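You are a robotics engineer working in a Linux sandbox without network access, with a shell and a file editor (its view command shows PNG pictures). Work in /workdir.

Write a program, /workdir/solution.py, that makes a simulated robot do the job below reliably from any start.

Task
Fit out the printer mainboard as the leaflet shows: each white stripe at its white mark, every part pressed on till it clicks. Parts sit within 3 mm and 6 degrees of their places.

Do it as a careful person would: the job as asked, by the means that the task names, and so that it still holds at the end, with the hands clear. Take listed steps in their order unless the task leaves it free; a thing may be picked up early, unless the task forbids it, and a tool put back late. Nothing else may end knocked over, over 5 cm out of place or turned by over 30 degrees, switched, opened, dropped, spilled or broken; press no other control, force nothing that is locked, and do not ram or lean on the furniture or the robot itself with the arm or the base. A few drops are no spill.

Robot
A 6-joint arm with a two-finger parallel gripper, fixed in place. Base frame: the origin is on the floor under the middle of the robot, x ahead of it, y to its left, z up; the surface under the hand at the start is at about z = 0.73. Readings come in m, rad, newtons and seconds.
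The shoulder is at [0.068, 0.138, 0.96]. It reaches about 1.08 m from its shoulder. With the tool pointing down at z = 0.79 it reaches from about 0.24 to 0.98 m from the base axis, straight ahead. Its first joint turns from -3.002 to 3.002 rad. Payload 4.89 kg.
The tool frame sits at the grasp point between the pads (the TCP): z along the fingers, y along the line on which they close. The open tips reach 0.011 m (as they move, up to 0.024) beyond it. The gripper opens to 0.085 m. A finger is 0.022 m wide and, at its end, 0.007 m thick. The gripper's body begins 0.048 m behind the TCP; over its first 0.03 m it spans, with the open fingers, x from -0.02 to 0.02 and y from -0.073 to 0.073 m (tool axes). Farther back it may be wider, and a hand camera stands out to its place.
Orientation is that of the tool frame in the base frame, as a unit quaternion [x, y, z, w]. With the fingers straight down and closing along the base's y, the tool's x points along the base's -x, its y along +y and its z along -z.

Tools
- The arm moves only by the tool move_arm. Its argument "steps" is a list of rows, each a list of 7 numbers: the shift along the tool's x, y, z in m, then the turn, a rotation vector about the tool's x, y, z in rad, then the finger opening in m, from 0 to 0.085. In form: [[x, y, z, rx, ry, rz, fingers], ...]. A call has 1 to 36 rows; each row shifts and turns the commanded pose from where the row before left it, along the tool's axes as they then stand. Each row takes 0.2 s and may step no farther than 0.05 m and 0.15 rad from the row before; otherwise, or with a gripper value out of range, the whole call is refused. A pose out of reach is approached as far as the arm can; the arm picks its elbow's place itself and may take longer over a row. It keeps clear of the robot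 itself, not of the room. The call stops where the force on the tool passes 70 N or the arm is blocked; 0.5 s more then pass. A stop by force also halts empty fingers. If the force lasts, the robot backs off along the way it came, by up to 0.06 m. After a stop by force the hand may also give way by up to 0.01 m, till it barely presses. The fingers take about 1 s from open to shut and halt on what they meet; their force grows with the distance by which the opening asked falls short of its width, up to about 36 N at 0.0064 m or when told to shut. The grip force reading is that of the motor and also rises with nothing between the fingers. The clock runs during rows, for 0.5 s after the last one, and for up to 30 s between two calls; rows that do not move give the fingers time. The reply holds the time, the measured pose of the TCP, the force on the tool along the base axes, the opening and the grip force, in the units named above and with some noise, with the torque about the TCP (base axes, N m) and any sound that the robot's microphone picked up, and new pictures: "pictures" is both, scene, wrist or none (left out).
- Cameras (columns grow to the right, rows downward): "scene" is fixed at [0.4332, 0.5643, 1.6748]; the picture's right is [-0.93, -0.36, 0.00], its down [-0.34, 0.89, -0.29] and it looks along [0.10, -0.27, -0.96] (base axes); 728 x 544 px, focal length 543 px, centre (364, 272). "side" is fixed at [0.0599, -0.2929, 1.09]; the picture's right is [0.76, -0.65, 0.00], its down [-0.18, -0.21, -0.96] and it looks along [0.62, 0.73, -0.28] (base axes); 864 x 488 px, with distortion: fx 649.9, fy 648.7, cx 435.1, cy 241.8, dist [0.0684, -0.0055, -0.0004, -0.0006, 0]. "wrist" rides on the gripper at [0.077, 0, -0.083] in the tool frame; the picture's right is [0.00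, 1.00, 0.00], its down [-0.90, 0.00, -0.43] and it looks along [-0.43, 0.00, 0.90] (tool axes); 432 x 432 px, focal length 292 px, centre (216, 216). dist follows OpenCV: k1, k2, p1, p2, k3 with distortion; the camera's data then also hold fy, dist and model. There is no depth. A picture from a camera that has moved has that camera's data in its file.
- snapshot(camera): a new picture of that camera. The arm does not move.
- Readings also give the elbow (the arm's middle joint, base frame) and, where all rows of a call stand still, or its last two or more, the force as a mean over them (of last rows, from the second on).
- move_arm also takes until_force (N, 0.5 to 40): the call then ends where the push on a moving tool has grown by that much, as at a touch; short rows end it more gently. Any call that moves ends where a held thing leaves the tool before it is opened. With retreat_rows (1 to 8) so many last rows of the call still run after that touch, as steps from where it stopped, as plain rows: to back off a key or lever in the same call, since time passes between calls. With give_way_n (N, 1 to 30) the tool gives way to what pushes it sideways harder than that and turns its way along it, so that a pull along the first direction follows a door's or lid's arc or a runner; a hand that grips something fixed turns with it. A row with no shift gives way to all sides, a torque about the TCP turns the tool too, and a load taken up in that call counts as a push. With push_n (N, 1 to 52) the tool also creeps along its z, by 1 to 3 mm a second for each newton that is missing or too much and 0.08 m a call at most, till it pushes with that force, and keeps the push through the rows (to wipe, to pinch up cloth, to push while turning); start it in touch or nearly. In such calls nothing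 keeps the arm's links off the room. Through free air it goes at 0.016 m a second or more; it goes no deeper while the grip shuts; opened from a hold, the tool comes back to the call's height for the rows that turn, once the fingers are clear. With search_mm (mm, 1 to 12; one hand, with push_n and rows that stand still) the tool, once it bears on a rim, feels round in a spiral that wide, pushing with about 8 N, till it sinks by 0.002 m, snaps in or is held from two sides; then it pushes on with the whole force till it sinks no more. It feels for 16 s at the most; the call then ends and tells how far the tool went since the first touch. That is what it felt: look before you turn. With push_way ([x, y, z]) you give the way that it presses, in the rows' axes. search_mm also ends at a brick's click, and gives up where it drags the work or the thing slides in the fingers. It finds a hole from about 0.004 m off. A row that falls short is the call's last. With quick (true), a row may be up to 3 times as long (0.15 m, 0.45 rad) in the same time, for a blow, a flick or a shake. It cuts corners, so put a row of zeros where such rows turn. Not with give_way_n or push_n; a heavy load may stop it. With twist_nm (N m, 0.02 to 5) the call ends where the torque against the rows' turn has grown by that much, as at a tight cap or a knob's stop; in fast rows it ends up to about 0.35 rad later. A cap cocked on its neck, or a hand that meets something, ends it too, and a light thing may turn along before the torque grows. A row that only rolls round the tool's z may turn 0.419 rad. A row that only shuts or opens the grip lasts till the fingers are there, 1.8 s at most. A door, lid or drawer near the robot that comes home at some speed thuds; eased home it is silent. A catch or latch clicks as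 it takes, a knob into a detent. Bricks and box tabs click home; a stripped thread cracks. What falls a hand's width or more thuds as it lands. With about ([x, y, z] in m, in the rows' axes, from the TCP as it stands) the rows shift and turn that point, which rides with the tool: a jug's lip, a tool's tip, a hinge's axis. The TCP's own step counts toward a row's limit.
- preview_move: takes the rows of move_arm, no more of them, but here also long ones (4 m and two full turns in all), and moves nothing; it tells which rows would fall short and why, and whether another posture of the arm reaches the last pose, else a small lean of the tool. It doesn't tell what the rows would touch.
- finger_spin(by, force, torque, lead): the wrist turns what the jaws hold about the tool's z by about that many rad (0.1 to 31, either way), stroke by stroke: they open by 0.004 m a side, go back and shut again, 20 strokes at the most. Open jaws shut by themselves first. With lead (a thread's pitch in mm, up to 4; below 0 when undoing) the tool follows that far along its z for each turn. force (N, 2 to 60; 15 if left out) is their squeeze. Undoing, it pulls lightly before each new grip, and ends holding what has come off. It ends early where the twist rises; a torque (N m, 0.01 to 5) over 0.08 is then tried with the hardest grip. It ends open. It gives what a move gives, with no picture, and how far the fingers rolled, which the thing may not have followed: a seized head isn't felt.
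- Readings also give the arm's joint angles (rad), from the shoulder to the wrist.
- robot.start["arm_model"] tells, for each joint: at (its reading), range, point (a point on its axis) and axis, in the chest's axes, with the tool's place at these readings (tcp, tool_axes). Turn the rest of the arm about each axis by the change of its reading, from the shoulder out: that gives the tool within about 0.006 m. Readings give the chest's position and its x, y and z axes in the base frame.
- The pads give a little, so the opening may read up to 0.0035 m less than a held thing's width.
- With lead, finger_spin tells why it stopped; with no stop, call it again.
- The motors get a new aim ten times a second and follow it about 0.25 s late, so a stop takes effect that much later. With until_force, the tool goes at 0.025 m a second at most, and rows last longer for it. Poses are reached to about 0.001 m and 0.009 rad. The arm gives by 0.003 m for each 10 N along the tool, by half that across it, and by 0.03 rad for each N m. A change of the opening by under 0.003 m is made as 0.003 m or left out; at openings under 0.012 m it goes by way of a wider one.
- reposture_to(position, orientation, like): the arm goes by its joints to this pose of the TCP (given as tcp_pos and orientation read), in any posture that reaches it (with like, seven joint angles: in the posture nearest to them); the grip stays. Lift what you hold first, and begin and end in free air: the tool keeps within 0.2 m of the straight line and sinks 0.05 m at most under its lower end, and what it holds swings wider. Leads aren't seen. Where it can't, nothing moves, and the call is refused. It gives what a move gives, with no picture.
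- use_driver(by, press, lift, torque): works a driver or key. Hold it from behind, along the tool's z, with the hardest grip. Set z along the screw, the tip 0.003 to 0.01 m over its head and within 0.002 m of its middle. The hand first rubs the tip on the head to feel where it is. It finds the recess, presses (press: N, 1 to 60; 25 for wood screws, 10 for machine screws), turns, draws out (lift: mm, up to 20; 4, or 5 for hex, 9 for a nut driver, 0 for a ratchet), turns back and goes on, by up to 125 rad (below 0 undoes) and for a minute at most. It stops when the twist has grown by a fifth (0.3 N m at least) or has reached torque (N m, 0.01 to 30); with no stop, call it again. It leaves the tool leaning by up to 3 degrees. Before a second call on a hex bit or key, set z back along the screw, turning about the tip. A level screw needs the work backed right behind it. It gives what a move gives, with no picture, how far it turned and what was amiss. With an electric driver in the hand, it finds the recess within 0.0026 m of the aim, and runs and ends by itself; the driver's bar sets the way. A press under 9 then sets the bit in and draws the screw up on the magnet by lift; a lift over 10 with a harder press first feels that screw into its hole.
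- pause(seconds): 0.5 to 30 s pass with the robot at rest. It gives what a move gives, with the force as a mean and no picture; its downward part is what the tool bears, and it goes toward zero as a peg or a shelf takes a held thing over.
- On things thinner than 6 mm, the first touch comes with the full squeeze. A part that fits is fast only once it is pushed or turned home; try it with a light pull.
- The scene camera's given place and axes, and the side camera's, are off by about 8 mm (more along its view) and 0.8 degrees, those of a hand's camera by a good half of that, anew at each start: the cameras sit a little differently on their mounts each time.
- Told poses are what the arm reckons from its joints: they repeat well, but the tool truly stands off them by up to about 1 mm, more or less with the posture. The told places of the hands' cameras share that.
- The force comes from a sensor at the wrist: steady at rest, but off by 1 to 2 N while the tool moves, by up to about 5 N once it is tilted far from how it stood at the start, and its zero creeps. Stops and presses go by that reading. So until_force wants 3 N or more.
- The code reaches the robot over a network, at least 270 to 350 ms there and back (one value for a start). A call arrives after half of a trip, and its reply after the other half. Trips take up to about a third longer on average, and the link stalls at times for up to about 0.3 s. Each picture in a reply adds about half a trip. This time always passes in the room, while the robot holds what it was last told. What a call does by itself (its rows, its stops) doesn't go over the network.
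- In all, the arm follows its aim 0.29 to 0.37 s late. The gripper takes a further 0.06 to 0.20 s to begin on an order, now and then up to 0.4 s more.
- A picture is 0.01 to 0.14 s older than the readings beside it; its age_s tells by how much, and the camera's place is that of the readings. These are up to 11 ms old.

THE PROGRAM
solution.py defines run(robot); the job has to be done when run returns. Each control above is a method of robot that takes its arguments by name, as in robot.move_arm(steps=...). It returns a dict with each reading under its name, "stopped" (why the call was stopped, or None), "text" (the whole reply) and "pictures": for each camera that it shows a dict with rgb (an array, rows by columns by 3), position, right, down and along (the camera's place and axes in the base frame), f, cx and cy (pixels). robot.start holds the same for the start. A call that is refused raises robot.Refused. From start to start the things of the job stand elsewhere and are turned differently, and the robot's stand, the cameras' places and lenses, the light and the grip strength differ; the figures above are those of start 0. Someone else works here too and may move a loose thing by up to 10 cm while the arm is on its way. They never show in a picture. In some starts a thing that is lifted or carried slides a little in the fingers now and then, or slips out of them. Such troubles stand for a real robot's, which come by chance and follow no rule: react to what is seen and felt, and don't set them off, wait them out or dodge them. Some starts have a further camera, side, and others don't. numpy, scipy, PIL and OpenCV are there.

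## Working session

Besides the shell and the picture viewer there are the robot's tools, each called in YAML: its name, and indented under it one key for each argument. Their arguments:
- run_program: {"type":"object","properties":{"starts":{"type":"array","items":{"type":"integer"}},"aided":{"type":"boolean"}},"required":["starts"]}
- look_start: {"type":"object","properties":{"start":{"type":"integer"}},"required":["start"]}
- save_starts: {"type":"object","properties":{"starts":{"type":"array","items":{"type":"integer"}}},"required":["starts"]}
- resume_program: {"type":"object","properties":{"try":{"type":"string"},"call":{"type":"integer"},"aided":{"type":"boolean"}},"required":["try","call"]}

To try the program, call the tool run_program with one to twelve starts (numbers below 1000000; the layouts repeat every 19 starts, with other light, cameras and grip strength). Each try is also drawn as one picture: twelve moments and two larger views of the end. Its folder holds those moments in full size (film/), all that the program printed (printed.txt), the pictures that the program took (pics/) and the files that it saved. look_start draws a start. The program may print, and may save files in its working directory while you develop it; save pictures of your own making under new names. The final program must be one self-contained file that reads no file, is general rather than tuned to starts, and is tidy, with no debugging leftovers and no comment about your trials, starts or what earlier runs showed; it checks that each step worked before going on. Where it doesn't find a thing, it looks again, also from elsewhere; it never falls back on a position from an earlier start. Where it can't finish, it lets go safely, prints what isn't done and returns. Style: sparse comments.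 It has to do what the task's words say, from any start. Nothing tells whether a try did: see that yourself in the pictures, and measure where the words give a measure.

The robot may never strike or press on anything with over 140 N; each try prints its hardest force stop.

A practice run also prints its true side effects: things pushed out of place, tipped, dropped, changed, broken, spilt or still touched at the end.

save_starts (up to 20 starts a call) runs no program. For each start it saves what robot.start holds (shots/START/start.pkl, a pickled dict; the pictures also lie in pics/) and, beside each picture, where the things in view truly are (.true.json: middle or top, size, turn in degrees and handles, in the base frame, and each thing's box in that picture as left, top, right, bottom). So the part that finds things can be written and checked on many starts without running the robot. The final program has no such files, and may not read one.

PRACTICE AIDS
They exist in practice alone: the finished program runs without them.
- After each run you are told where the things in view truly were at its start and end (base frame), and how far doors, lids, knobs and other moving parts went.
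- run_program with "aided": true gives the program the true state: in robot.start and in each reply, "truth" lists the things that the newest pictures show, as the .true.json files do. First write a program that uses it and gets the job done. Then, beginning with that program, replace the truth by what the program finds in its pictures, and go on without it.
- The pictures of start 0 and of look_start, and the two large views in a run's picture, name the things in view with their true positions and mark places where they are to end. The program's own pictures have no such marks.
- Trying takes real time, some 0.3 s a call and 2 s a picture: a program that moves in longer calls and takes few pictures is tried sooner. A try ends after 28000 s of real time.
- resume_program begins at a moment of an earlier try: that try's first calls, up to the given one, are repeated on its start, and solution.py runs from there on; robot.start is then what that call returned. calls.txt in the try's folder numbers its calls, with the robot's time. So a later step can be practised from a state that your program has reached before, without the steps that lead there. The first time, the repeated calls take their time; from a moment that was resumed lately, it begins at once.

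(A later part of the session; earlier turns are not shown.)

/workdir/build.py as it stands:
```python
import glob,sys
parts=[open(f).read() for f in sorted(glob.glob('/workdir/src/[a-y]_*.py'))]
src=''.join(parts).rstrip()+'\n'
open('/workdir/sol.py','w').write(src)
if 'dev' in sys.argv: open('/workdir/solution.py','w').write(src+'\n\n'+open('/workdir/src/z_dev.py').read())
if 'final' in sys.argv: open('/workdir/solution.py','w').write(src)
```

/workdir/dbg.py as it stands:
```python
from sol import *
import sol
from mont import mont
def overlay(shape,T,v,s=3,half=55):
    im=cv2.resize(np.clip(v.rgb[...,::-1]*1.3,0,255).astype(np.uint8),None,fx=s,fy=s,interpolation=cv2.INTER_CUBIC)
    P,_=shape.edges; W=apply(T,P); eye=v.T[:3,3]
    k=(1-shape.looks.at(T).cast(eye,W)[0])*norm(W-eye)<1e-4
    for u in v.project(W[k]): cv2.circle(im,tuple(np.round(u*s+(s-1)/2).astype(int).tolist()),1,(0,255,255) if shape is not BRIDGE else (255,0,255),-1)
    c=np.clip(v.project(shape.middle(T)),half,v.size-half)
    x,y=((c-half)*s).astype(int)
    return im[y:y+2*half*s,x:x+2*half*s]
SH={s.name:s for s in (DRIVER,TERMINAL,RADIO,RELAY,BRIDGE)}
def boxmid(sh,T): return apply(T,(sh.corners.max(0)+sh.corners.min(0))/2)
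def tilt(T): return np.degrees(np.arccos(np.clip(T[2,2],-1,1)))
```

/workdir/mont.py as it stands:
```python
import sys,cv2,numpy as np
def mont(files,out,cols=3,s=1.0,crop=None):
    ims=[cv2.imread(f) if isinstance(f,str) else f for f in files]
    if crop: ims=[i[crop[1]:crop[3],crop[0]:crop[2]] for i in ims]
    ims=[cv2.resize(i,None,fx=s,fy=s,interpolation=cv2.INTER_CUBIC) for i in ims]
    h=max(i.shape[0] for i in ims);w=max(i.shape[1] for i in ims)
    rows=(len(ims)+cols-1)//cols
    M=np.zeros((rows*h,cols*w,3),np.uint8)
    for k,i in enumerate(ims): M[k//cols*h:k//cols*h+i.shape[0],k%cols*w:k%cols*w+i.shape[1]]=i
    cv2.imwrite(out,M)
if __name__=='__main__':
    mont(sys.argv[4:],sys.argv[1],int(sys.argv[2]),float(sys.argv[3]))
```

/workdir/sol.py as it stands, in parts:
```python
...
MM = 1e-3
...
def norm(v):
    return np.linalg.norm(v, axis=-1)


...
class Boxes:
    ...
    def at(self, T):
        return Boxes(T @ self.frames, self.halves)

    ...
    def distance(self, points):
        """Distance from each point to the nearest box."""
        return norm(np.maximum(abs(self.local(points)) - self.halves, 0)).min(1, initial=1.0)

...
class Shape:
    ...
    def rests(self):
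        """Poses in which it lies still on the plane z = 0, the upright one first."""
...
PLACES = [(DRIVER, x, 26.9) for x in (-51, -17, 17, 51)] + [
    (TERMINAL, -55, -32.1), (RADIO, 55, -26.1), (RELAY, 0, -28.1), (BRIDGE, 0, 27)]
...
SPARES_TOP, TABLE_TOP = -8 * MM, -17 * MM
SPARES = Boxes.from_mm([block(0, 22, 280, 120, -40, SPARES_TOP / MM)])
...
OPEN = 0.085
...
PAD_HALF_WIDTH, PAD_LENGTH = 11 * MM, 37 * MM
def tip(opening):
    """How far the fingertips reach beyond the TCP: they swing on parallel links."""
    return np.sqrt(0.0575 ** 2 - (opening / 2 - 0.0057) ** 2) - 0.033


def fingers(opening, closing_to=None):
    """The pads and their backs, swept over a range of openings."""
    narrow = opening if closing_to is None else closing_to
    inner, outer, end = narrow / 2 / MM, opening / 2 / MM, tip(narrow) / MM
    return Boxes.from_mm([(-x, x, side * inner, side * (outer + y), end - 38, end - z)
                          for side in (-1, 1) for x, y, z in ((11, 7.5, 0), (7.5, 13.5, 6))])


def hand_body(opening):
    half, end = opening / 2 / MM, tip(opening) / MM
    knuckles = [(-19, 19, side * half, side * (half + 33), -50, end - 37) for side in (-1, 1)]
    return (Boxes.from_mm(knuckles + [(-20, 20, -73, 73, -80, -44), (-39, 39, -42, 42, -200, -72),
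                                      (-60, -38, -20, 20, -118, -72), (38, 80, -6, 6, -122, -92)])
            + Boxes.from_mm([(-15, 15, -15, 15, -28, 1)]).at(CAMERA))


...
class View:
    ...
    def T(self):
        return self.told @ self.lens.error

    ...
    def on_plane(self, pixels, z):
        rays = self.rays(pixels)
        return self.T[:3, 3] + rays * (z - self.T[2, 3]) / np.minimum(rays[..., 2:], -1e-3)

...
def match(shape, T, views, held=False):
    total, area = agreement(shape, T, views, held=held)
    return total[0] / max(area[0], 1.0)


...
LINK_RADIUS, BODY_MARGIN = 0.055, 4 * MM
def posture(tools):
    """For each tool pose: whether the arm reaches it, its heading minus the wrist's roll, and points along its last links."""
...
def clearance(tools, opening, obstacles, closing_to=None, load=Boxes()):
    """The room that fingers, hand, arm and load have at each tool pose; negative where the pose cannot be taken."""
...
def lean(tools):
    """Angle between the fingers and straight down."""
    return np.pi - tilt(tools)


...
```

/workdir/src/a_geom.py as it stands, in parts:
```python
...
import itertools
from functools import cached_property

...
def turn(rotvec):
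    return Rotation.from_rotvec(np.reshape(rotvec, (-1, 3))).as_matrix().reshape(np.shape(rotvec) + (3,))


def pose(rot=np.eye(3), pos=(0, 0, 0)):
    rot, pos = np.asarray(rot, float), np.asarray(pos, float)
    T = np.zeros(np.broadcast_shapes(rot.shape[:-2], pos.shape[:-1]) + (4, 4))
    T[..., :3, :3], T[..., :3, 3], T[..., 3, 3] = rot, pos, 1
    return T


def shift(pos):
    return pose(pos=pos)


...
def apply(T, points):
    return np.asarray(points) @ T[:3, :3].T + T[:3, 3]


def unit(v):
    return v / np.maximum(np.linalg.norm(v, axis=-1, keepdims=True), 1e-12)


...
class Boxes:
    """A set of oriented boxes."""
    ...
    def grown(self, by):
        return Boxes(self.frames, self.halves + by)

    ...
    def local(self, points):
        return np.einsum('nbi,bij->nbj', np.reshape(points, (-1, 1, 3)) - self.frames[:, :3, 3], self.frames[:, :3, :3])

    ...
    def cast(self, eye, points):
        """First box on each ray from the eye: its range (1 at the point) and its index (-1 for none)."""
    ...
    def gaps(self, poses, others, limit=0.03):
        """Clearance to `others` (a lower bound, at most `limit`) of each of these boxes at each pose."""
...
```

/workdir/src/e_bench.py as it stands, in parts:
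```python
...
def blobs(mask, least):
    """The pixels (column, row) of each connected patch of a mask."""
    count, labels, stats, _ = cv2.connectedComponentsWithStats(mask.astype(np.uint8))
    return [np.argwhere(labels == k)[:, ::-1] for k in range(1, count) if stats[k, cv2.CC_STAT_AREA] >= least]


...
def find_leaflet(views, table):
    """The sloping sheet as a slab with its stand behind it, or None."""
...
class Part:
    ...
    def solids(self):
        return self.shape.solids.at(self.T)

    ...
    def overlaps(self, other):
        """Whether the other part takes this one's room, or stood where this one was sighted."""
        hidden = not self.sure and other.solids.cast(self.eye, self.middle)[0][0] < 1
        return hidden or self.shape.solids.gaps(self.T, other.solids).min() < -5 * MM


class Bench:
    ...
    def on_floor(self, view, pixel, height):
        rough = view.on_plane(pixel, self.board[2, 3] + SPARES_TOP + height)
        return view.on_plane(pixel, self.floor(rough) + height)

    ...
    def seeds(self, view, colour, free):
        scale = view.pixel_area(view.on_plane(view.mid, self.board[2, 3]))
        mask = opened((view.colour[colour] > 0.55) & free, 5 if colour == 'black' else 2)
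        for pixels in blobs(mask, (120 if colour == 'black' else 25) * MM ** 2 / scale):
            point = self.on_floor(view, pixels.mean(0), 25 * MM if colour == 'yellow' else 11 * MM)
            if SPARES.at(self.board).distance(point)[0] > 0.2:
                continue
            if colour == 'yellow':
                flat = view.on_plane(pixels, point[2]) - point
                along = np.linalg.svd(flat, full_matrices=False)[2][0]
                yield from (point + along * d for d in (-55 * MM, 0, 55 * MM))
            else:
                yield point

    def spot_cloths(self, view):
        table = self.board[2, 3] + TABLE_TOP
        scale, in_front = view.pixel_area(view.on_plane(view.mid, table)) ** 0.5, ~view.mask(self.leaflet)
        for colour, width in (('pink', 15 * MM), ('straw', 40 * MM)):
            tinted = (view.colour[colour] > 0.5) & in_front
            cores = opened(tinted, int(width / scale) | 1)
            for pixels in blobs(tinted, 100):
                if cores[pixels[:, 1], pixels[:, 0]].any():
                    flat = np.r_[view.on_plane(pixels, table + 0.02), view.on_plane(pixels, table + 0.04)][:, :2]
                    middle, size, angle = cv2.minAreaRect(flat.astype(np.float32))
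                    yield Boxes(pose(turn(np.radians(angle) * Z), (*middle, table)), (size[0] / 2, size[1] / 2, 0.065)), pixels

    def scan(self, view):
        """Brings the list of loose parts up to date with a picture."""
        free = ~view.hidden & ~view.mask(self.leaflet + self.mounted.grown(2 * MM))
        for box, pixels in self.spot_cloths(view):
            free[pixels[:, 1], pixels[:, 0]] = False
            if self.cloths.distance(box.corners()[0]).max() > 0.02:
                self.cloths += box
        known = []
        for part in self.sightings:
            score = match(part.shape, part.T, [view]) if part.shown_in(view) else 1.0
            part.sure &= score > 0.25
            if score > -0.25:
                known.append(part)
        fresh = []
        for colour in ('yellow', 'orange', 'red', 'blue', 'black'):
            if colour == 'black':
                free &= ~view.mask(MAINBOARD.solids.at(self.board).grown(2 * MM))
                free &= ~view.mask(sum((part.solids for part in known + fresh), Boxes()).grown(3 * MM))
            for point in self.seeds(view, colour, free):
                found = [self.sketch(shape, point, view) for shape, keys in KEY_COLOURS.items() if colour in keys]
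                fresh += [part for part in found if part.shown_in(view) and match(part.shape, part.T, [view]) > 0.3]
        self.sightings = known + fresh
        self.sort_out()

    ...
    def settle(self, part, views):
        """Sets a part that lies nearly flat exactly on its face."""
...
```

View /workdir/v/a.png

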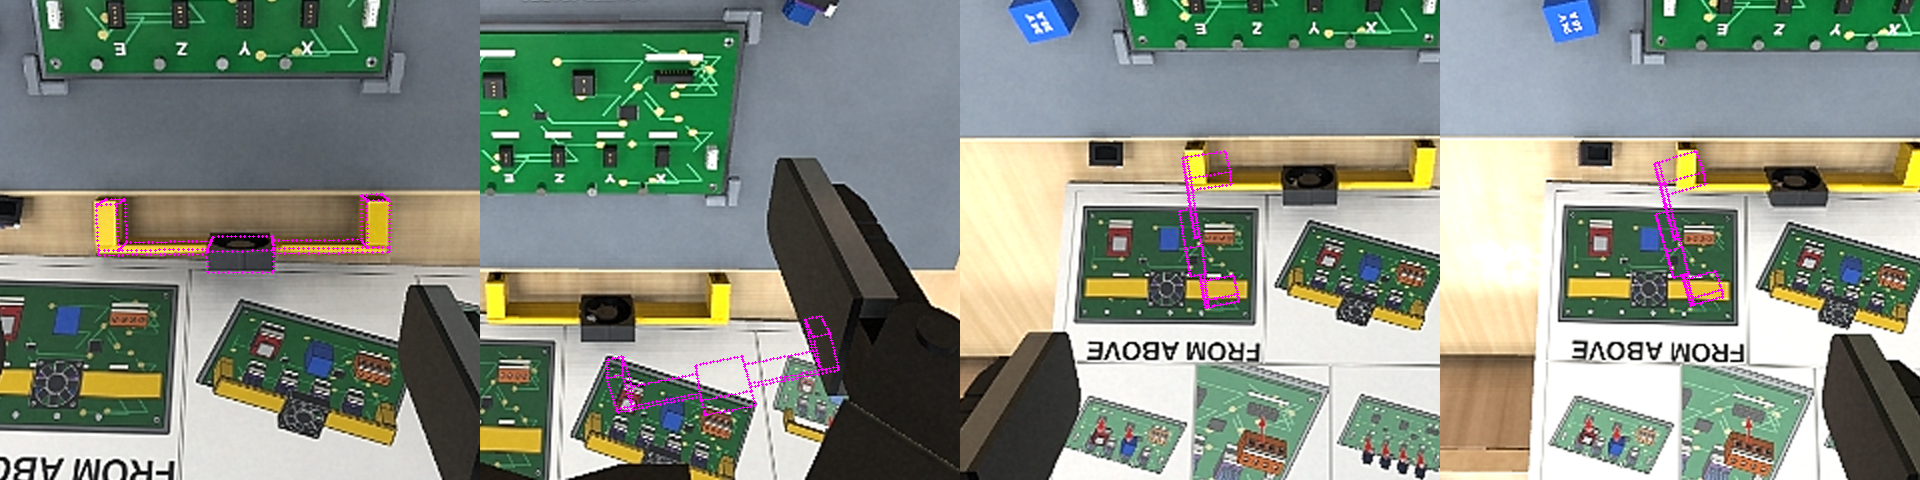

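```bash
cd /workdir && python3 - <<'E'
p='src/e_bench.py'; s=open(p).read()
old=s[s.index("        for pixels in blobs(mask, (120 if"):s.index("    def spot_cloths(")]
s=s.replace(old,'''        patches = blobs(mask, (120 if colour == 'black' else 25) * MM ** 2 / scale)
        points = [self.on_floor(view, pixels.mean(0), 22 * MM if colour == 'yellow' else 11 * MM) for pixels in patches]
        if colour == 'yellow':
            ends = list(points)
            points += [(a + b) / 2 for a, b in itertools.combinations(ends, 2) if 0.07 < norm(a - b) < 0.2]
            for point, pixels in zip(ends, patches):
                along = np.linalg.svd(view.on_plane(pixels, point[2]) - point, full_matrices=False)[2][0]
                points += [point + along * 55 * MM, point - along * 55 * MM]
        return [point for point in points if SPARES.at(self.board).distance(point)[0] < 0.2]

''')
s=s.replace("match(part.shape, part.T, [view]) > 0.3]","match(part.shape, part.T, [view]) > 0.2]")
open(p,'w').write(s)
E
python3 build.py; python3 t_scan.py | grep -v "leaflet\|==" | cut -c1-420
```

```text
 ste 1mm t86/90; ste 3mm t93/90; ste 1mm t93/90; ste 1mm t82/90; ter 9mm t7/26; bed 1mm t0/0; rad 1mm t4/0; fan 3mm t6/0;  [] cloths [[0.13, -0.45, 0.06, 0.03], [0.09, 0.43, 0.06, 0.06], [0.09, 0.38, 0.08, 0.02], [0.05, 0.47, 0.03, 0.02]] 6.6
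 ste 1mm t90/100; ste 10mm t89/90; ste 1mm t89/90; ste 2mm t80/90; ter 2mm t85/90; bed 1mm t1/0; rad 1mm t5/0; fan 1mm t4/0;  [] cloths [[0.14, -0.45, 0.07, 0.05], [0.1, 0.42, 0.07, 0.06], [0.1, 0.39, 0.08, 0.02], [0.04, 0.48, 0.03, 0.02]] 4.5
 ste 3mm t162/180; ste 1mm t86/90; ste 1mm t89/90; ste 1mm t87/90; ter 2mm t8/0; bed 1mm t0/0; rad 2mm t3/0; fan 1mm t1/0; EXTRA [('stepper driver', [0.673, 0.184, 0.751], 386)] cloths [[0.13, -0.45, 0.06, 0.03], [0.09, 0.43, 0.06, 0.06], [0.09, 0.39, 0.08, 0.03], [0.05, 0.47, 0.03, 0.02]] 4.1
 ste 2mm t87/100; ste 1mm t84/90; ste 1mm t92/90; ste 2mm t97/100; ter 2mm t15/0; bed 1mm t5/0; rad 1mm t6/0; fan 1mm t5/0;  [] cloths [[0.07, -0.44, 0.03, 0.06], [0.14, -0.45, 0.07, 0.05], [0.07, 0.44, 0.08, 0.04], [0.13, 0.4, 0.05, 0.01], [0.09, 0.39, 0.08, 0.03]] 3.7
 ste 2mm t92/90; ste 1mm t89/90; ste 1mm t84/90; ste 1mm t89/90; ter 1mm t4/0; bed 2mm t9/0; rad 1mm t16/0; fan 1mm t4/0;  [] cloths [[0.12, -0.46, 0.06, 0.04], [0.09, 0.43, 0.06, 0.05], [0.09, 0.39, 0.08, 0.03], [0.05, 0.48, 0.03, 0.02]] 4.1
 ste 1mm t90/90; ste 0mm t91/90; ste 4mm t86/68; ste 1mm t90/90; ter 2mm t10/0; bed 3mm t2/0; rad 1mm t13/0; fan 1mm t5/0;  [] cloths [[0.14, -0.46, 0.06, 0.06], [0.1, 0.43, 0.07, 0.06], [0.09, 0.4, 0.08, 0.04]] 4.6
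 ste 1mm t87/90; ste 2mm t84/90; ste 0mm t91/90; ste 1mm t86/90; ter 1mm t7/0; bed 9mm t23/32; rad 1mm t4/0; fan 1mm t4/0; EXTRA [('stepper driver', [0.726, 0.333, 0.751], 340)] cloths [[0.11, -0.45, 0.06, 0.1], [0.08, 0.44, 0.08, 0.04], [0.13, 0.4, 0.05, 0.01], [0.09, 0.39, 0.08, 0.03]] 4.0
 ste 10mm t91/100; ste 1mm t85/90; ste 1mm t82/90; ste 2mm t91/90; ter 2mm t15/0; bed 2mm t1/0; rad 7mm t13/38; fan 1mm t2/0;  [] cloths [[0.14, -0.46, 0.07, 0.05], [0.08, 0.43, 0.08, 0.04], [0.11, 0.38, 0.05, 0.01]] 3.9
 ste 0mm t91/100; ste 1mm t79/90; ste 5mm t152/124; ste 1mm t87/90; ter 2mm t12/0; bed 2mm t4/0; rad 1mm t4/0; fan 0mm t1/0;  [] cloths [[0.11, -0.44, 0.06, 0.09], [0.09, 0.44, 0.08, 0.04], [0.09, 0.4, 0.08, 0.04]] 3.5
 ste 2mm t88/90; ste 3mm t156/126; ste 5mm t156/180; ste 1mm t89/90; ter 2mm t88/90; bed 2mm t1/0; rad 2mm t7/0; fan 3mm t65/74;  [] cloths [[0.13, -0.45, 0.06, 0.03], [0.07, 0.44, 0.08, 0.04], [0.12, 0.39, 0.04, 0.01], [0.12, 0.38, 0.05, 0.01]] 3.6
```

```bash
cd /workdir && python3 - <<'E'
p='src/e_bench.py'; s=open(p).read()
s=s.replace("hidden = not self.sure and other.solids.cast(self.eye, self.middle)[0][0] < 1",
"hidden = not self.sure and other.solids.grown(2 * MM).cast(self.eye, self.middle)[0][0] < 1")
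open(p,'w').write(s)
E
cat > src/f_plan.py <<'E'
# ---------------------------------------------------------------- choosing a grasp

HOVER, LEAST_ROOM, STEEPEST = 0.07, 1.2 * MM, np.radians(56)
PLAY, RELEASE_PLAY = (12 * MM, 7 * MM), 6 * MM
HALF_TURN = pose(turn(np.pi * Z))


@dataclass
class Grasp:
    tool: np.ndarray  # in the part's frame
    width: float
    merit: float
    play: float = PLAY[0]


def turns_left(T):
    """How many times a part has to be turned over before it can be taken from above."""
    return int(tilt(T) > np.radians(50)) + int(tilt(T) > np.radians(135))


def headroom(shape, T, tools, width):
    """Heights of the fingers and of the rest of the hand over the part's lowest point."""
    up = tools[:, :3].transpose(0, 2, 1) @ T[2, :3]
    floor = (shape.corners @ T[2, :3]).min()
    return [(up[:, :3] @ boxes.corners().reshape(-1, 3).T).min(1) + up[:, 3] - floor
            for boxes in (fingers(width + PLAY[0], width), hand_body(width + PLAY[0]))]


def pinches(shape, box, axis, downs, steepest):
    """Tool poses that close on a box along one of its axes, with the area and the middle of the touch."""
    middle, half = shape.solids.frames[box, :3, 3], shape.solids.halves[box]
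    y, a, b = np.roll(np.eye(3), -axis, 0)
    face = np.array([i * a + j * b for i in np.arange(-half @ a + MM / 4, half @ a, MM / 2)
                     for j in np.arange(-half @ b + MM / 4, half @ b, MM / 2)])
    for angle in np.radians(np.arange(0, 360, 5)):
        z = np.cos(angle) * a + np.sin(angle) * b
        if all(z @ down > np.cos(limit) for down, limit in zip(downs, steepest)):
            x = np.cross(y, z)
            sideways, deep = np.arange(-24, 25, 1.5) * MM, np.arange((face @ z).min() + 3 * MM, (face @ z).max() + 4 * MM, MM / 2)
            across = (abs(face @ x - sideways[:, None]) < PAD_HALF_WIDTH) * 1.0
            along = (abs(face @ z - deep[:, None] + PAD_LENGTH / 2) < PAD_LENGTH / 2).T * 1.0
            count = across @ along
            touch = np.stack([(across * face[:, k]) @ along for k in range(3)], -1) / np.maximum(count, 1)[..., None]
            places = middle + sideways[:, None, None] * x + (deep[:, None] - tip(2 * half[axis])) * z
            yield pose(np.c_[x, y, z], places.reshape(-1, 3)), count.ravel() * (MM / 2) ** 2, middle + touch.reshape(-1, 3)


def grasps(shape, T, rest, pressing):
    """Grasps that suit a part both as it lies and when set down like `rest` on level ground, the best first."""
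    found = []
    for box, axis in itertools.product(range(shape.grips), range(3)):
        width = 2 * shape.solids.halves[box, axis]
        others = shape.solids[np.arange(len(shape.solids)) != box]
        sets = list(pinches(shape, box, axis, (-T[2, :3], -rest[2, :3]), (STEEPEST, 0.01 if pressing else STEEPEST)))
        if not sets:
            continue
        tools, area, touch = map(np.concatenate, zip(*sets))
        enough = area > (50 if pressing else 18) * MM ** 2
        tools, area, touch = np.r_[tools[enough], tools[enough] @ HALF_TURN], np.tile(area[enough], 2), np.tile(touch[enough], (2, 1))
        tips, body = np.minimum(headroom(shape, T, tools, width), headroom(shape, rest, tools, width))
        slant = np.maximum(lean(T @ tools), lean(rest @ tools))
        lever = norm((touch - shape.centre)[:, :2] if pressing else touch - shape.centre)
        centred = abs(((touch - tools[:, :3, 3]) * tools[:, :3, 0]).sum(1))
        merit = (np.sqrt(np.minimum(area / ((120 if pressing else 70) * MM ** 2), 1)) - lever / 0.08 - centred / 0.06 - 0.3 * slant
                 + 0.5 * np.minimum(tips / (5 * MM if pressing else 3 * MM), 1) + 0.3 * np.minimum(body / (12 * MM), 1))
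        keep = np.flatnonzero((tips > LEAST_ROOM) & (body > BODY_MARGIN + LEAST_ROOM))
        keep = keep[fingers(width + PLAY[0], width).gaps(tools[keep], others).min(1) > 0.8 * MM]
        found += [Grasp(tools[k], width, merit[k]) for k in keep]
    return sorted(found, key=lambda grasp: -grasp.merit)


def backed_off(tools, distance):
    """The tool drawn back as nearly straight up as the gap between its fingers allows."""
    closing = tools[..., :3, 1]
    return shift(unit(Z - closing * closing[..., 2:]) * distance) @ tools


def room_at(tools, width, play, obstacles, own=Boxes()):
    """The least clearance at each tool pose and on the way to it."""
    room = clearance(tools, width + play, obstacles, width)
    for distance in (4 * MM, 9 * MM, 16 * MM, 25 * MM, 40 * MM, HOVER):
        still = room > 0
        if still.any():
            room[still] = np.minimum(room[still], clearance(backed_off(tools[still], distance), width + play, obstacles + own))
    return room


def workable(candidates, T, obstacles, own=Boxes(), plays=PLAY, count=60):
    """The best of the grasps that have room on a part at T, rated anew by that room."""
    found = []
    for first in range(0, len(candidates), 600):
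        for width in {grasp.width for grasp in candidates[first:first + 600]}:
            group = [grasp for grasp in candidates[first:first + 600] if grasp.width == width]
            for play in plays:
                room = room_at(T @ np.array([grasp.tool for grasp in group]), width, play, obstacles, own)
                found += [Grasp(grasp.tool, width, grasp.merit + 0.3 * min(r / (2.5 * MM), 1) + 15 * play, min(play, grasp.play + 1))
                          for grasp, r in zip(group, room) if r > LEAST_ROOM]
                group = [grasp for grasp, r in zip(group, room) if r <= LEAST_ROOM]
                if not group:
                    break
        if len(found) >= count:
            break
    return sorted(found, key=lambda grasp: -grasp.merit)


def plan_fitting(bench, part, seat):
    """A grasp that takes the part from where it lies straight to its seat, with that seat; or None."""
    shape, obstacles, options = part.shape, bench.obstacles(part), []
    candidates = grasps(shape, part.T, np.eye(4), pressing=True)
    for end in (seat, seat @ HALF_TURN) if shape.symmetric else (seat,):
        for grasp in workable(workable(candidates, end, obstacles, plays=(RELEASE_PLAY + MM,), count=300), part.T, obstacles, part.solids):
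            awkward = sum(abs(posture(T @ grasp.tool)[1][0]) for T in (end, end, part.T))
            options.append((grasp.merit - 0.02 * awkward, grasp, end))
    return max(options, key=lambda option: option[0])[1:] if options else None


def free_places(bench, part, rest):
    """Poses on the spares board with the part lying like `rest`, the roomiest first."""
    things = bench.things(part)
    spots = np.array([(x, y, SPARES_TOP) for x in np.arange(-0.25, 0.251, 0.02) for y in np.arange(-0.07, 0.121, 0.019)])
    poses = (bench.board @ shift(spots)[:, None] @ pose(turn(np.arange(12)[:, None] * np.pi / 6 * Z)) @ rest).reshape(-1, 4, 4)
    corners = (poses[:, None, :3, :3] @ part.shape.corners[..., None])[..., 0] + poses[:, None, :3, 3]
    inside = (SPARES.halves[0] - abs(SPARES.at(bench.board).local(corners)))[:, 0, :2].reshape(len(poses), -1).min(1)
    room = part.shape.solids.gaps(poses, things, 0.05).min(1)
    merit = room + 0.5 * np.minimum(inside, 0.03) - 0.05 * norm(poses[:, :3, 3] - part.middle)
    order = np.argsort(-merit)
    return poses[order[(room[order] > 15 * MM) & (inside[order] > 12 * MM)]]


def next_grasps(shape, rest):
    """Some good ways to go on with a part that lies like `rest`."""
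    left = turns_left(rest)
    ends = [T for T in shape.rests if turns_left(T) == max(left - 1, 0)]
    best = sorted((grasp for end in ends for grasp in grasps(shape, rest, end, not left)), key=lambda grasp: -grasp.merit)
    return [grasp for grasp in best[:200:10] if grasp.merit > best[0].merit - 0.15]


def plan_turning(bench, part):
    """A grasp and a free place that leave the part nearer to upright, or at least easier to get at; or None."""
    shape, obstacles = part.shape, bench.obstacles(part)
    for left in range(turns_left(part.T) + 1):
        options = [(grasp, k) for k, rest in enumerate(shape.rests) if turns_left(rest) == left and abs(tilt(rest) - 2.2) > 0.3
                   for grasp in workable(grasps(shape, part.T, rest, False), part.T, obstacles, part.solids)[:12:2]]
        for grasp, k in sorted(options, key=lambda option: -option[0].merit):
            places = free_places(bench, part, shape.rests[k])[:700]
            onward = next_grasps(shape, shape.rests[k])
            for batch in np.array_split(places, 1 + len(places) // 70):
                tools = batch @ grasp.tool
                good = room_at(tools, grasp.width, PLAY[0], obstacles) > LEAST_ROOM
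                ways = sum((clearance(batch @ g.tool, g.width + PLAY[0], obstacles) > LEAST_ROOM for g in onward), 0.0 * good)
                good &= ways > 0
                if good.any():
                    ease = 0.05 * ways - 0.3 * abs(posture(tools)[1]) - np.arange(len(batch)) / 100
                    return grasp, batch[np.where(good, ease, -np.inf).argmax()]
    return None


E
sed -i 's/^from functools import cached_property/from dataclasses import dataclass\nfrom functools import cached_property/' src/a_geom.py
python3 build.py; cat > t_plan.py <<'E'
import pickle,time,sys
from dbg import *
np.set_printoptions(precision=3,suppress=True,linewidth=200)
C=pickle.load(open('calib.pkl','rb')); F=pickle.load(open('fits.pkl','rb'))
def show(g,T,E):
    return 'w%.0f play%.0f m%.2f lean %.0f->%.0f tip %s'%(g.width*1e3,g.play*1e3,g.merit,np.degrees(lean(T@g.tool)),np.degrees(lean(E@g.tool)),(apply(g.tool,tip(g.width)*Z)*1e3).round(1))
for s in map(int,sys.argv[1:]):
    lens,B=C[s]; L=pickle.load(open(f'runs/004_start{s}/log.pkl','rb'))
    bench=Bench(B); V=[View(r['pictures']['wrist'],lens,OPEN) for n,r in L if n=='leaf']
    bench.leaflet=find_leaflet(V,B[2,3]+TABLE_TOP)
    for s2,name,T,*_ in F:
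        if s2==s:
            p=Part(SH[' '.join(name.split()[:2])],T); p.sure=True; bench.settle(p,[View(r['pictures']['wrist'],lens,OPEN) for n,r in L if n==name]); bench.loose.append(p)
    for shape,x,y in PLACES:
        p=[p for p in bench.loose if p.shape is shape]
        if not p: continue
        p=p[0]; seat=B@shift((x*MM,y*MM,0))
        for k in range(5):
            t=time.time(); r=plan_fitting(bench,p,seat)
            if r: print(s,shape.name,'t%.0f'%tilt(p.T),'FIT',show(r[0],p.T,r[1]),round(time.time()-t,1)); break
            r=plan_turning(bench,p)
            if not r: print(s,shape.name,'t%.0f'%tilt(p.T),'NO PLAN',p.middle,round(time.time()-t,1)); break
            print(s,shape.name,'t%.0f->%.0f'%(tilt(p.T),tilt(r[1])),show(r[0],p.T,r[1]),(shape.middle(r[1])-p.middle)[:2],round(time.time()-t,1)); p.T=r[1]
        bench.loose.remove(p); p.T=seat; bench.fitted.append(p)
E
python3 t_plan.py 2 16
```

```text
2 stepper driver t90->0 w13 play7 m0.82 lean 35->55 tip [ 0.   3.  22.5] [-0.054  0.039] 0.3
2 stepper driver t0 FIT w13 play12 m2.66 lean 0->0 tip [ 0.  3. 11.] 1.1
2 stepper driver t100->90 w23 play12 m2.12 lean 5->5 tip [-4.3  0.   0.7] [0.102 0.027] 1.3
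2 stepper driver t90->0 w13 play12 m1.64 lean 55->35 tip [ 4.5  3.  13.8] [0. 0.] 0.5
2 stepper driver t0 FIT w13 play12 m2.66 lean 0->0 tip [ 0.  3. 11.] 1.0
2 stepper driver t90->0 w13 play12 m1.64 lean 55->35 tip [ 4.5  3.  13.8] [ 0.039 -0.002] 0.5
2 stepper driver t0 FIT w13 play12 m2.66 lean 0->0 tip [ 0.  3. 11.] 1.1
2 terminal block t90->90 w19 play12 m2.16 lean 5->5 tip [-0.4 -4.7  9.5] [-0.035 -0.071] 3.8
2 terminal block t90->0 w34 play12 m1.93 lean 45->45 tip [ 0.  -2.8 12.3] [0. 0.] 0.7
2 terminal block t0 FIT w34 play12 m2.68 lean 0->0 tip [ 0.   0.  11.3] 1.0
2 radio module t0 FIT w26 play12 m2.68 lean 0->0 tip [ 0.  -0.   5.8] 1.0
2 bed relay t0 FIT w22 play12 m2.68 lean 0->0 tip [ 0.  -0.  11.3] 2.2
2 fan bridge t0 FIT w40 play12 m2.68 lean 0->0 tip [ 0.  -0.  34.3] 2.1
16 stepper driver t90->0 w13 play12 m1.55 lean 45->45 tip [ 2.3  3.  17.4] [ 0.02  -0.009] 0.4
16 stepper driver t0 FIT w13 play12 m2.66 lean 0->0 tip [ 0.  3. 11.] 1.1Traceback (most recent call last):
  File "/workdir/t_plan.py", line 21, in <module>
    r=plan_turning(bench,p)
  File "/workdir/sol.py", line 1069, in plan_turning
    for grasp in workable(grasps(shape, part.T, rest, False), part.T, obstacles, part.solids)[:12:2]]
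                          ~~~~~~^^^^^^^^^^^^^^^^^^^^^^^^^^^^
  File "/workdir/sol.py", line 993, in grasps
    keep = keep[fingers(width + PLAY[0], width).gaps(tools[keep], others).min(1) > 0.8 * MM]
                ~~~~~~~~~~~~~~~~~~~~~~~~~~~~~~~~~~~~^^^^^^^^^^^^^^^^^^^^^
  File "/workdir/sol.py", line 133, in gaps
    n, i, j = np.nonzero(rough.reshape(*out.shape, -1) < (norm(self.halves) + limit)[:, None])
                         ~~~~~~~~~~~~~^^^^^^^^^^^^^^^^
ValueError: cannot reshape array of size 0 into shape (0,4,newaxis)
```

```bash
cd /workdir && python3 - <<'E'
p='src/a_geom.py'; s=open(p).read()
s=s.replace("rough.reshape(*out.shape, -1)","rough.reshape(*out.shape, len(others))")
open(p,'w').write(s)
p='src/f_plan.py'; s=open(p).read()
old=s[s.index("def plan_turning("):]
s=s.replace(old,'''def plan_turning(bench, part, least_merit):
    """A grasp and a free place that leave the part nearer to upright, or at least easier to get at; or None."""
    shape, obstacles = part.shape, bench.obstacles(part)
    for left in range(turns_left(part.T) + 1):
        for rest, options in sorted(((rest, workable(grasps(shape, part.T, rest, False), part.T, obstacles, part.solids))
                                     for rest in shape.rests if turns_left(rest) == left and abs(tilt(rest) - 2.2) > 0.3),
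                                    key=lambda pair: -pair[1][0].merit if pair[1] else 0):
            options = [grasp for grasp in options[:24:4] if grasp.merit > least_merit]
            places, onward = (free_places(bench, part, rest)[:700], next_grasps(shape, rest)) if options else ([], [])
            for grasp, batch in itertools.product(options, np.array_split(places, 1 + len(places) // 70)):
                tools = batch @ grasp.tool
                ways = sum((clearance(batch @ g.tool, g.width + PLAY[0], obstacles) > LEAST_ROOM for g in onward), np.zeros(len(batch)))
                good = (ways > 0) & (room_at(tools, grasp.width, PLAY[0], obstacles) > LEAST_ROOM)
                if good.any():
                    ease = 0.05 * ways - 0.3 * abs(posture(tools)[1]) - np.arange(len(batch)) / 100
                    return grasp, batch[np.where(good, ease, -np.inf).argmax()]
    return None


''')
open(p,'w').write(s)
E
sed -i 's/r=plan_turning(bench,p)/r=plan_turning(bench,p,1.3) or plan_turning(bench,p,0)/' t_plan.py
python3 build.py; python3 t_plan.py 2 16 3 6 9 15 11 1
```

```text
2 stepper driver t90->90 w23 play12 m2.23 lean 0->0 tip [-5.2  0.   4.8] [-0.035  0.039] 1.7
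2 stepper driver t90->0 w13 play12 m1.61 lean 50->40 tip [ 3.7  3.  14.9] [0. 0.] 0.5
2 stepper driver t0 FIT w13 play12 m2.66 lean 0->0 tip [ 0.  3. 11.] 1.2
2 stepper driver t100->90 w23 play12 m2.12 lean 5->5 tip [-4.3  0.   0.7] [0.102 0.027] 1.4
2 stepper driver t90->0 w13 play12 m1.64 lean 55->35 tip [ 4.5  3.  13.8] [0. 0.] 0.6
2 stepper driver t0 FIT w13 play12 m2.66 lean 0->0 tip [ 0.  3. 11.] 1.2
2 stepper driver t90->0 w13 play12 m1.64 lean 55->35 tip [ 4.5  3.  13.8] [ 0.039 -0.002] 0.5
2 stepper driver t0 FIT w13 play12 m2.66 lean 0->0 tip [ 0.  3. 11.] 1.2
2 terminal block t90->90 w19 play12 m2.16 lean 5->5 tip [-0.4 -4.7  9.5] [-0.035 -0.071] 4.2
2 terminal block t90->0 w34 play12 m1.93 lean 45->45 tip [ 0.  -2.8 12.3] [0. 0.] 0.8
2 terminal block t0 FIT w34 play12 m2.68 lean 0->0 tip [ 0.   0.  11.3] 1.2
2 radio module t0 FIT w26 play12 m2.68 lean 0->0 tip [ 0.  -0.   5.8] 1.2
2 bed relay t0 FIT w22 play12 m2.68 lean 0->0 tip [ 0.  -0.  11.3] 2.6
2 fan bridge t0 FIT w40 play12 m2.68 lean 0->0 tip [ 0.  -0.  34.3] 2.4
16 stepper driver t90->0 w13 play12 m1.55 lean 45->45 tip [ 2.3  3.  17.4] [ 0.02  -0.009] 0.5
16 stepper driver t0 FIT w13 play12 m2.66 lean 0->0 tip [ 0.  3. 11.] 1.3
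16 stepper driver t125->90 w23 play12 m2.05 lean 15->30 tip [0.3 0.  6.4] [-0.05  -0.055] 1.0
16 stepper driver t90->0 w13 play12 m1.64 lean 55->35 tip [ 4.5  3.  13.8] [-0.019 -0.02 ] 0.6
16 stepper driver t0 FIT w13 play12 m2.66 lean 0->0 tip [ 0.  3. 11.] 0.9
16 stepper driver t90->0 w13 play12 m1.49 lean 55->35 tip [ 8.2  3.  11.2] [0.03 0.04] 0.5
16 stepper driver t0 FIT w13 play12 m2.66 lean 0->0 tip [ 0.  3. 11.] 0.9
16 stepper driver t180->90 w23 play7 m1.85 lean 45->45 tip [2.5 0.  6.6] [ 0.038 -0.089] 2.6
16 stepper driver t90->0 w13 play12 m1.64 lean 55->35 tip [ 4.5  3.  13.8] [0. 0.] 0.5
16 stepper driver t0 FIT w13 play12 m2.66 lean 0->0 tip [ 0.  3. 11.] 0.9
16 terminal block t90->0 w34 play12 m1.93 lean 45->45 tip [ 0.   2.8 12.3] [-0.007 -0.073] 0.8
16 terminal block t0 FIT w34 play12 m2.68 lean 0->0 tip [ 0.   0.  11.3] 1.2
16 radio module t0 FIT w26 play12 m2.68 lean 0->0 tip [ 0.  -0.   5.8] 0.9
16 bed relay t0 FIT w22 play12 m2.68 lean 0->0 tip [ 0.   0.  17.3] 1.6
16 fan bridge t72->72 w13 play12 m2.06 lean 18->18 tip [ 0.   7.8 34.5] [-0.142  0.173] 6.2
16 fan bridge t72->0 w40 play12 m1.87 lean 37->35 tip [  0.  -11.7  32.9] [0. 0.] 1.3
16 fan bridge t0 FIT w40 play12 m2.68 lean 0->0 tip [ 0.   0.  35.3] 2.2
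3 stepper driver t90->0 w13 play12 m1.60 lean 55->35 tip [ 5.8  3.  12.9] [0.121 0.133] 0.5
3 stepper driver t0 FIT w13 play12 m2.66 lean 0->0 tip [ 0.  3. 11.] 1.0
3 stepper driver t90->90 w23 play12 m2.23 lean 0->0 tip [-5.2  0.   4.8] [-0.015  0.004] 1.6
3 stepper driver t90->0 w13 play12 m1.64 lean 55->35 tip [ 4.5  3.  13.8] [0. 0.] 0.6
3 stepper driver t0 FIT w13 play12 m2.66 lean 0->0 tip [ 0.  3. 11.] 1.0
3 stepper driver t90->90 w23 play12 m2.23 lean 0->0 tip [-5.2  0.   4.8] [-0.032  0.004] 1.8
3 stepper driver t90->0 w13 play12 m1.64 lean 55->35 tip [ 4.5  3.  13.8] [0. 0.] 0.6
3 stepper driver t0 FIT w13 play12 m2.66 lean 0->0 tip [ 0.  3. 11.] 1.0
3 stepper driver t180->90 w23 play12 m1.95 lean 45->45 tip [2.5 0.  6.6] [-0.012 -0.068] 2.2
3 stepper driver t90->0 w13 play12 m1.64 lean 55->35 tip [ 4.5  3.  13.8] [ 0.019 -0.   ] 0.6
3 stepper driver t0 FIT w13 play12 m2.66 lean 0->0 tip [ 0.  3. 11.] 1.0
3 terminal block t0 FIT w34 play12 m2.68 lean 0->0 tip [ 0.   0.  11.3] 1.2
3 radio module t0 FIT w26 play12 m2.68 lean 0->0 tip [ 0.  -0.   5.8] 1.0
3 bed relay t0 FIT w22 play12 m2.68 lean 0->0 tip [ 0.  -0.  11.3] 2.1
3 fan bridge t0 FIT w40 play12 m2.68 lean 0->0 tip [ 0.   0.  35.3] 2.3
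6 stepper driver t90->0 w13 play12 m1.39 lean 35->55 tip [ 1.3  3.  19.8] [0.075 0.003] 0.5
6 stepper driver t0 FIT w13 play12 m2.66 lean 0->0 tip [ 0.  3. 11.] 1.0
6 stepper driver t90->90 w23 play12 m2.23 lean 0->0 tip [-5.2  0.   4.8] [-0.026 -0.019] 1.7
6 stepper driver t90->0 w13 play12 m1.55 lean 45->45 tip [ 2.3  3.  17.4] [0. 0.] 0.5
6 stepper driver t0 FIT w13 play12 m2.66 lean 0->0 tip [ 0.  3. 11.] 1.0
6 stepper driver t67->0 w13 play12 m1.74 lean 32->35 tip [ 4.5  3.  13.8] [ 0.138 -0.057] 1.1
6 stepper driver t0 FIT w13 play12 m2.66 lean 0->0 tip [ 0.  3. 11.] 1.0
6 stepper driver t90->0 w13 play12 m1.61 lean 50->40 tip [ 3.7  3.  14.9] [-0.007 -0.036] 0.6
6 stepper driver t0 FIT w13 play12 m2.66 lean 0->0 tip [ 0.  3. 11.] 1.0
6 terminal block t0 FIT w16 play12 m2.68 lean 0->0 tip [-0.   0.  13.3] 1.0
6 radio module t0 FIT w26 play12 m2.68 lean 0->0 tip [ 0.  -0.   5.8] 1.0
6 bed relay t0 FIT w22 play12 m2.68 lean 0->0 tip [ 0.   0.  17.3] 2.0
6 fan bridge t0 FIT w40 play12 m2.68 lean 0->0 tip [ 0.  -0.  34.3] 1.9
9 stepper driver t90->90 w23 play12 m2.23 lean 0->0 tip [-5.2  0.   4.8] [-0.029  0.041] 1.8
9 stepper driver t90->0 w13 play12 m1.56 lean 50->40 tip [ 4.8  3.  13.9] [0. 0.] 0.6
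9 stepper driver t0 FIT w13 play12 m2.66 lean 0->0 tip [ 0.  3. 11.] 1.4
9 stepper driver t90->0 w13 play12 m1.39 lean 35->55 tip [ 1.3  3.  19.8] [ 0.01  -0.028] 0.4
9 stepper driver t0 FIT w13 play12 m2.66 lean 0->0 tip [ 0.  3. 11.] 1.3
9 stepper driver t90->0 w13 play12 m1.64 lean 55->35 tip [ 4.5  3.  13.8] [-0.011  0.007] 0.6
9 stepper driver t0 FIT w13 play12 m2.66 lean 0->0 tip [ 0.  3. 11.] 1.2
9 stepper driver t90->90 w23 play12 m2.23 lean 0->0 tip [-5.2  0.   4.8] [ 0.048 -0.039] 2.0
9 stepper driver t90->0 w13 play12 m1.61 lean 50->40 tip [ 3.7  3.  14.9] [0. 0.] 0.6
9 stepper driver t0 FIT w13 play12 m2.66 lean 0->0 tip [ 0.  3. 11.] 1.0
9 terminal block t0 FIT w34 play12 m2.68 lean 0->0 tip [ 0.   0.  11.3] 1.3
9 radio module t0 FIT w36 play12 m2.68 lean 0->0 tip [0.  0.  5.8] 0.9
9 bed relay t32 FIT w22 play12 m2.46 lean 32->0 tip [0.  4.5 5.3] 2.1
9 fan bridge t0 FIT w40 play12 m2.68 lean 0->0 tip [ 0.  -0.  34.3] 2.5
15 stepper driver t90->0 w13 play12 m1.51 lean 50->40 tip [ 7.1  3.  12. ] [0.032 0.001] 0.6
15 stepper driver t0 FIT w13 play12 m2.66 lean 0->0 tip [ 0.  3. 11.] 1.0
15 stepper driver t90->90 w23 play12 m2.12 lean 0->0 tip [-5.2  0.  12.3] [ 0.067 -0.02 ] 1.9
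15 stepper driver t90->0 w13 play12 m1.64 lean 55->35 tip [ 4.5  3.  13.8] [ 0.019 -0.   ] 0.6
15 stepper driver t0 FIT w13 play12 m2.66 lean 0->0 tip [ 0.  3. 11.] 1.0
15 stepper driver t100->90 w23 play12 m2.20 lean 5->5 tip [-4.4  0.   5.2] [ 0.115 -0.068] 1.6
15 stepper driver t90->0 w13 play12 m1.61 lean 50->40 tip [ 3.7  3.  14.9] [0. 0.] 0.6
15 stepper driver t0 FIT w13 play12 m2.66 lean 0->0 tip [ 0.  3. 11.] 1.0
15 stepper driver t124->90 w23 play12 m2.10 lean 18->20 tip [-1.5  0.   7. ] [-0.012 -0.059] 1.2
15 stepper driver t90->0 w13 play12 m1.55 lean 45->45 tip [ 2.3  3.  17.4] [0. 0.] 0.5
15 stepper driver t0 FIT w13 play12 m2.66 lean 0->0 tip [ 0.  3. 11.] 1.0
15 terminal block t0 FIT w34 play12 m2.68 lean 0->0 tip [ 0.   0.  11.3] 1.1
15 radio module t0 FIT w26 play12 m2.68 lean 0->0 tip [ 0.  -0.   5.8] 0.9
15 bed relay t0 FIT w22 play12 m2.68 lean 0->0 tip [ 0.   0.  17.3] 1.8
15 fan bridge t0 FIT w40 play12 m2.68 lean 0->0 tip [ 0.   0.  35.3] 2.0
11 stepper driver t90->0 w13 play12 m1.61 lean 50->40 tip [ 3.7  3.  14.9] [ 0.006 -0.028] 0.5
11 stepper driver t0 FIT w13 play12 m2.66 lean 0->0 tip [ 0.  3. 11.] 1.2
11 stepper driver t90->0 w13 play7 m1.37 lean 45->45 tip [ 5.5  3.  14.3] [0.006 0.045] 0.5
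11 stepper driver t0 FIT w13 play12 m2.66 lean 0->0 tip [ 0.  3. 11.] 1.1
11 stepper driver t90->90 w23 play12 m2.23 lean 0->0 tip [-5.2  0.   4.8] [-0.016 -0.002] 1.6
11 stepper driver t90->0 w13 play12 m1.55 lean 45->45 tip [ 2.3  3.  17.4] [0. 0.] 0.4
11 stepper driver t0 FIT w13 play12 m2.66 lean 0->0 tip [ 0.  3. 11.] 1.1
11 stepper driver t99->0 w13 play12 m1.46 lean 54->45 tip [ 4.4  3.  15.3] [ 0.026 -0.046] 0.3
11 stepper driver t0 FIT w13 play12 m2.66 lean 0->0 tip [ 0.  3. 11.] 0.9
11 radio module t37->0 w36 play12 m2.10 lean 22->15 tip [3.  0.  6.2] [0.09  0.129] 1.3
11 radio module t0 FIT w26 play12 m2.68 lean 0->0 tip [ 0.  -0.   5.8] 0.9
11 bed relay t0 FIT w22 play12 m2.68 lean 0->0 tip [ 0.   0.  17.3] 2.2
11 fan bridge t0 FIT w40 play12 m2.68 lean 0->0 tip [ 0.  -0.  34.3] 2.3
1 stepper driver t90->0 w13 play12 m1.39 lean 35->55 tip [ 1.3  3.  19.8] [0.009 0.043] 0.4
1 stepper driver t0 FIT w13 play12 m2.66 lean 0->0 tip [ 0.  3. 11.] 1.0
1 stepper driver t90->0 w13 play12 m1.53 lean 45->45 tip [ 3.4  3.  16.4] [ 0.015 -0.032] 0.5
1 stepper driver t0 FIT w13 play12 m2.66 lean 0->0 tip [ 0.  3. 11.] 0.9
1 stepper driver t90->0 w13 play12 m1.55 lean 45->45 tip [ 2.3  3.  17.4] [-0.008 -0.007] 0.5
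1 stepper driver t0 FIT w13 play12 m2.66 lean 0->0 tip [ 0.  3. 11.] 0.9
1 stepper driver t90->0 w13 play12 m1.64 lean 55->35 tip [ 4.5  3.  13.8] [-0.022 -0.026] 0.5
1 stepper driver t0 FIT w13 play12 m2.66 lean 0->0 tip [ 0.  3. 11.] 0.9
1 terminal block t25 FIT w34 play12 m2.52 lean 25->0 tip [ 0.   0.  11.8] 0.9
1 radio module t0 FIT w26 play12 m2.68 lean 0->0 tip [ 0.  -0.   5.8] 0.9
1 bed relay t0 FIT w22 play12 m2.68 lean 0->0 tip [ 0.  -0.  11.3] 1.6
1 fan bridge t0 FIT w40 play12 m2.68 lean 0->0 tip [ 0.  -0.  34.3] 2.0
```

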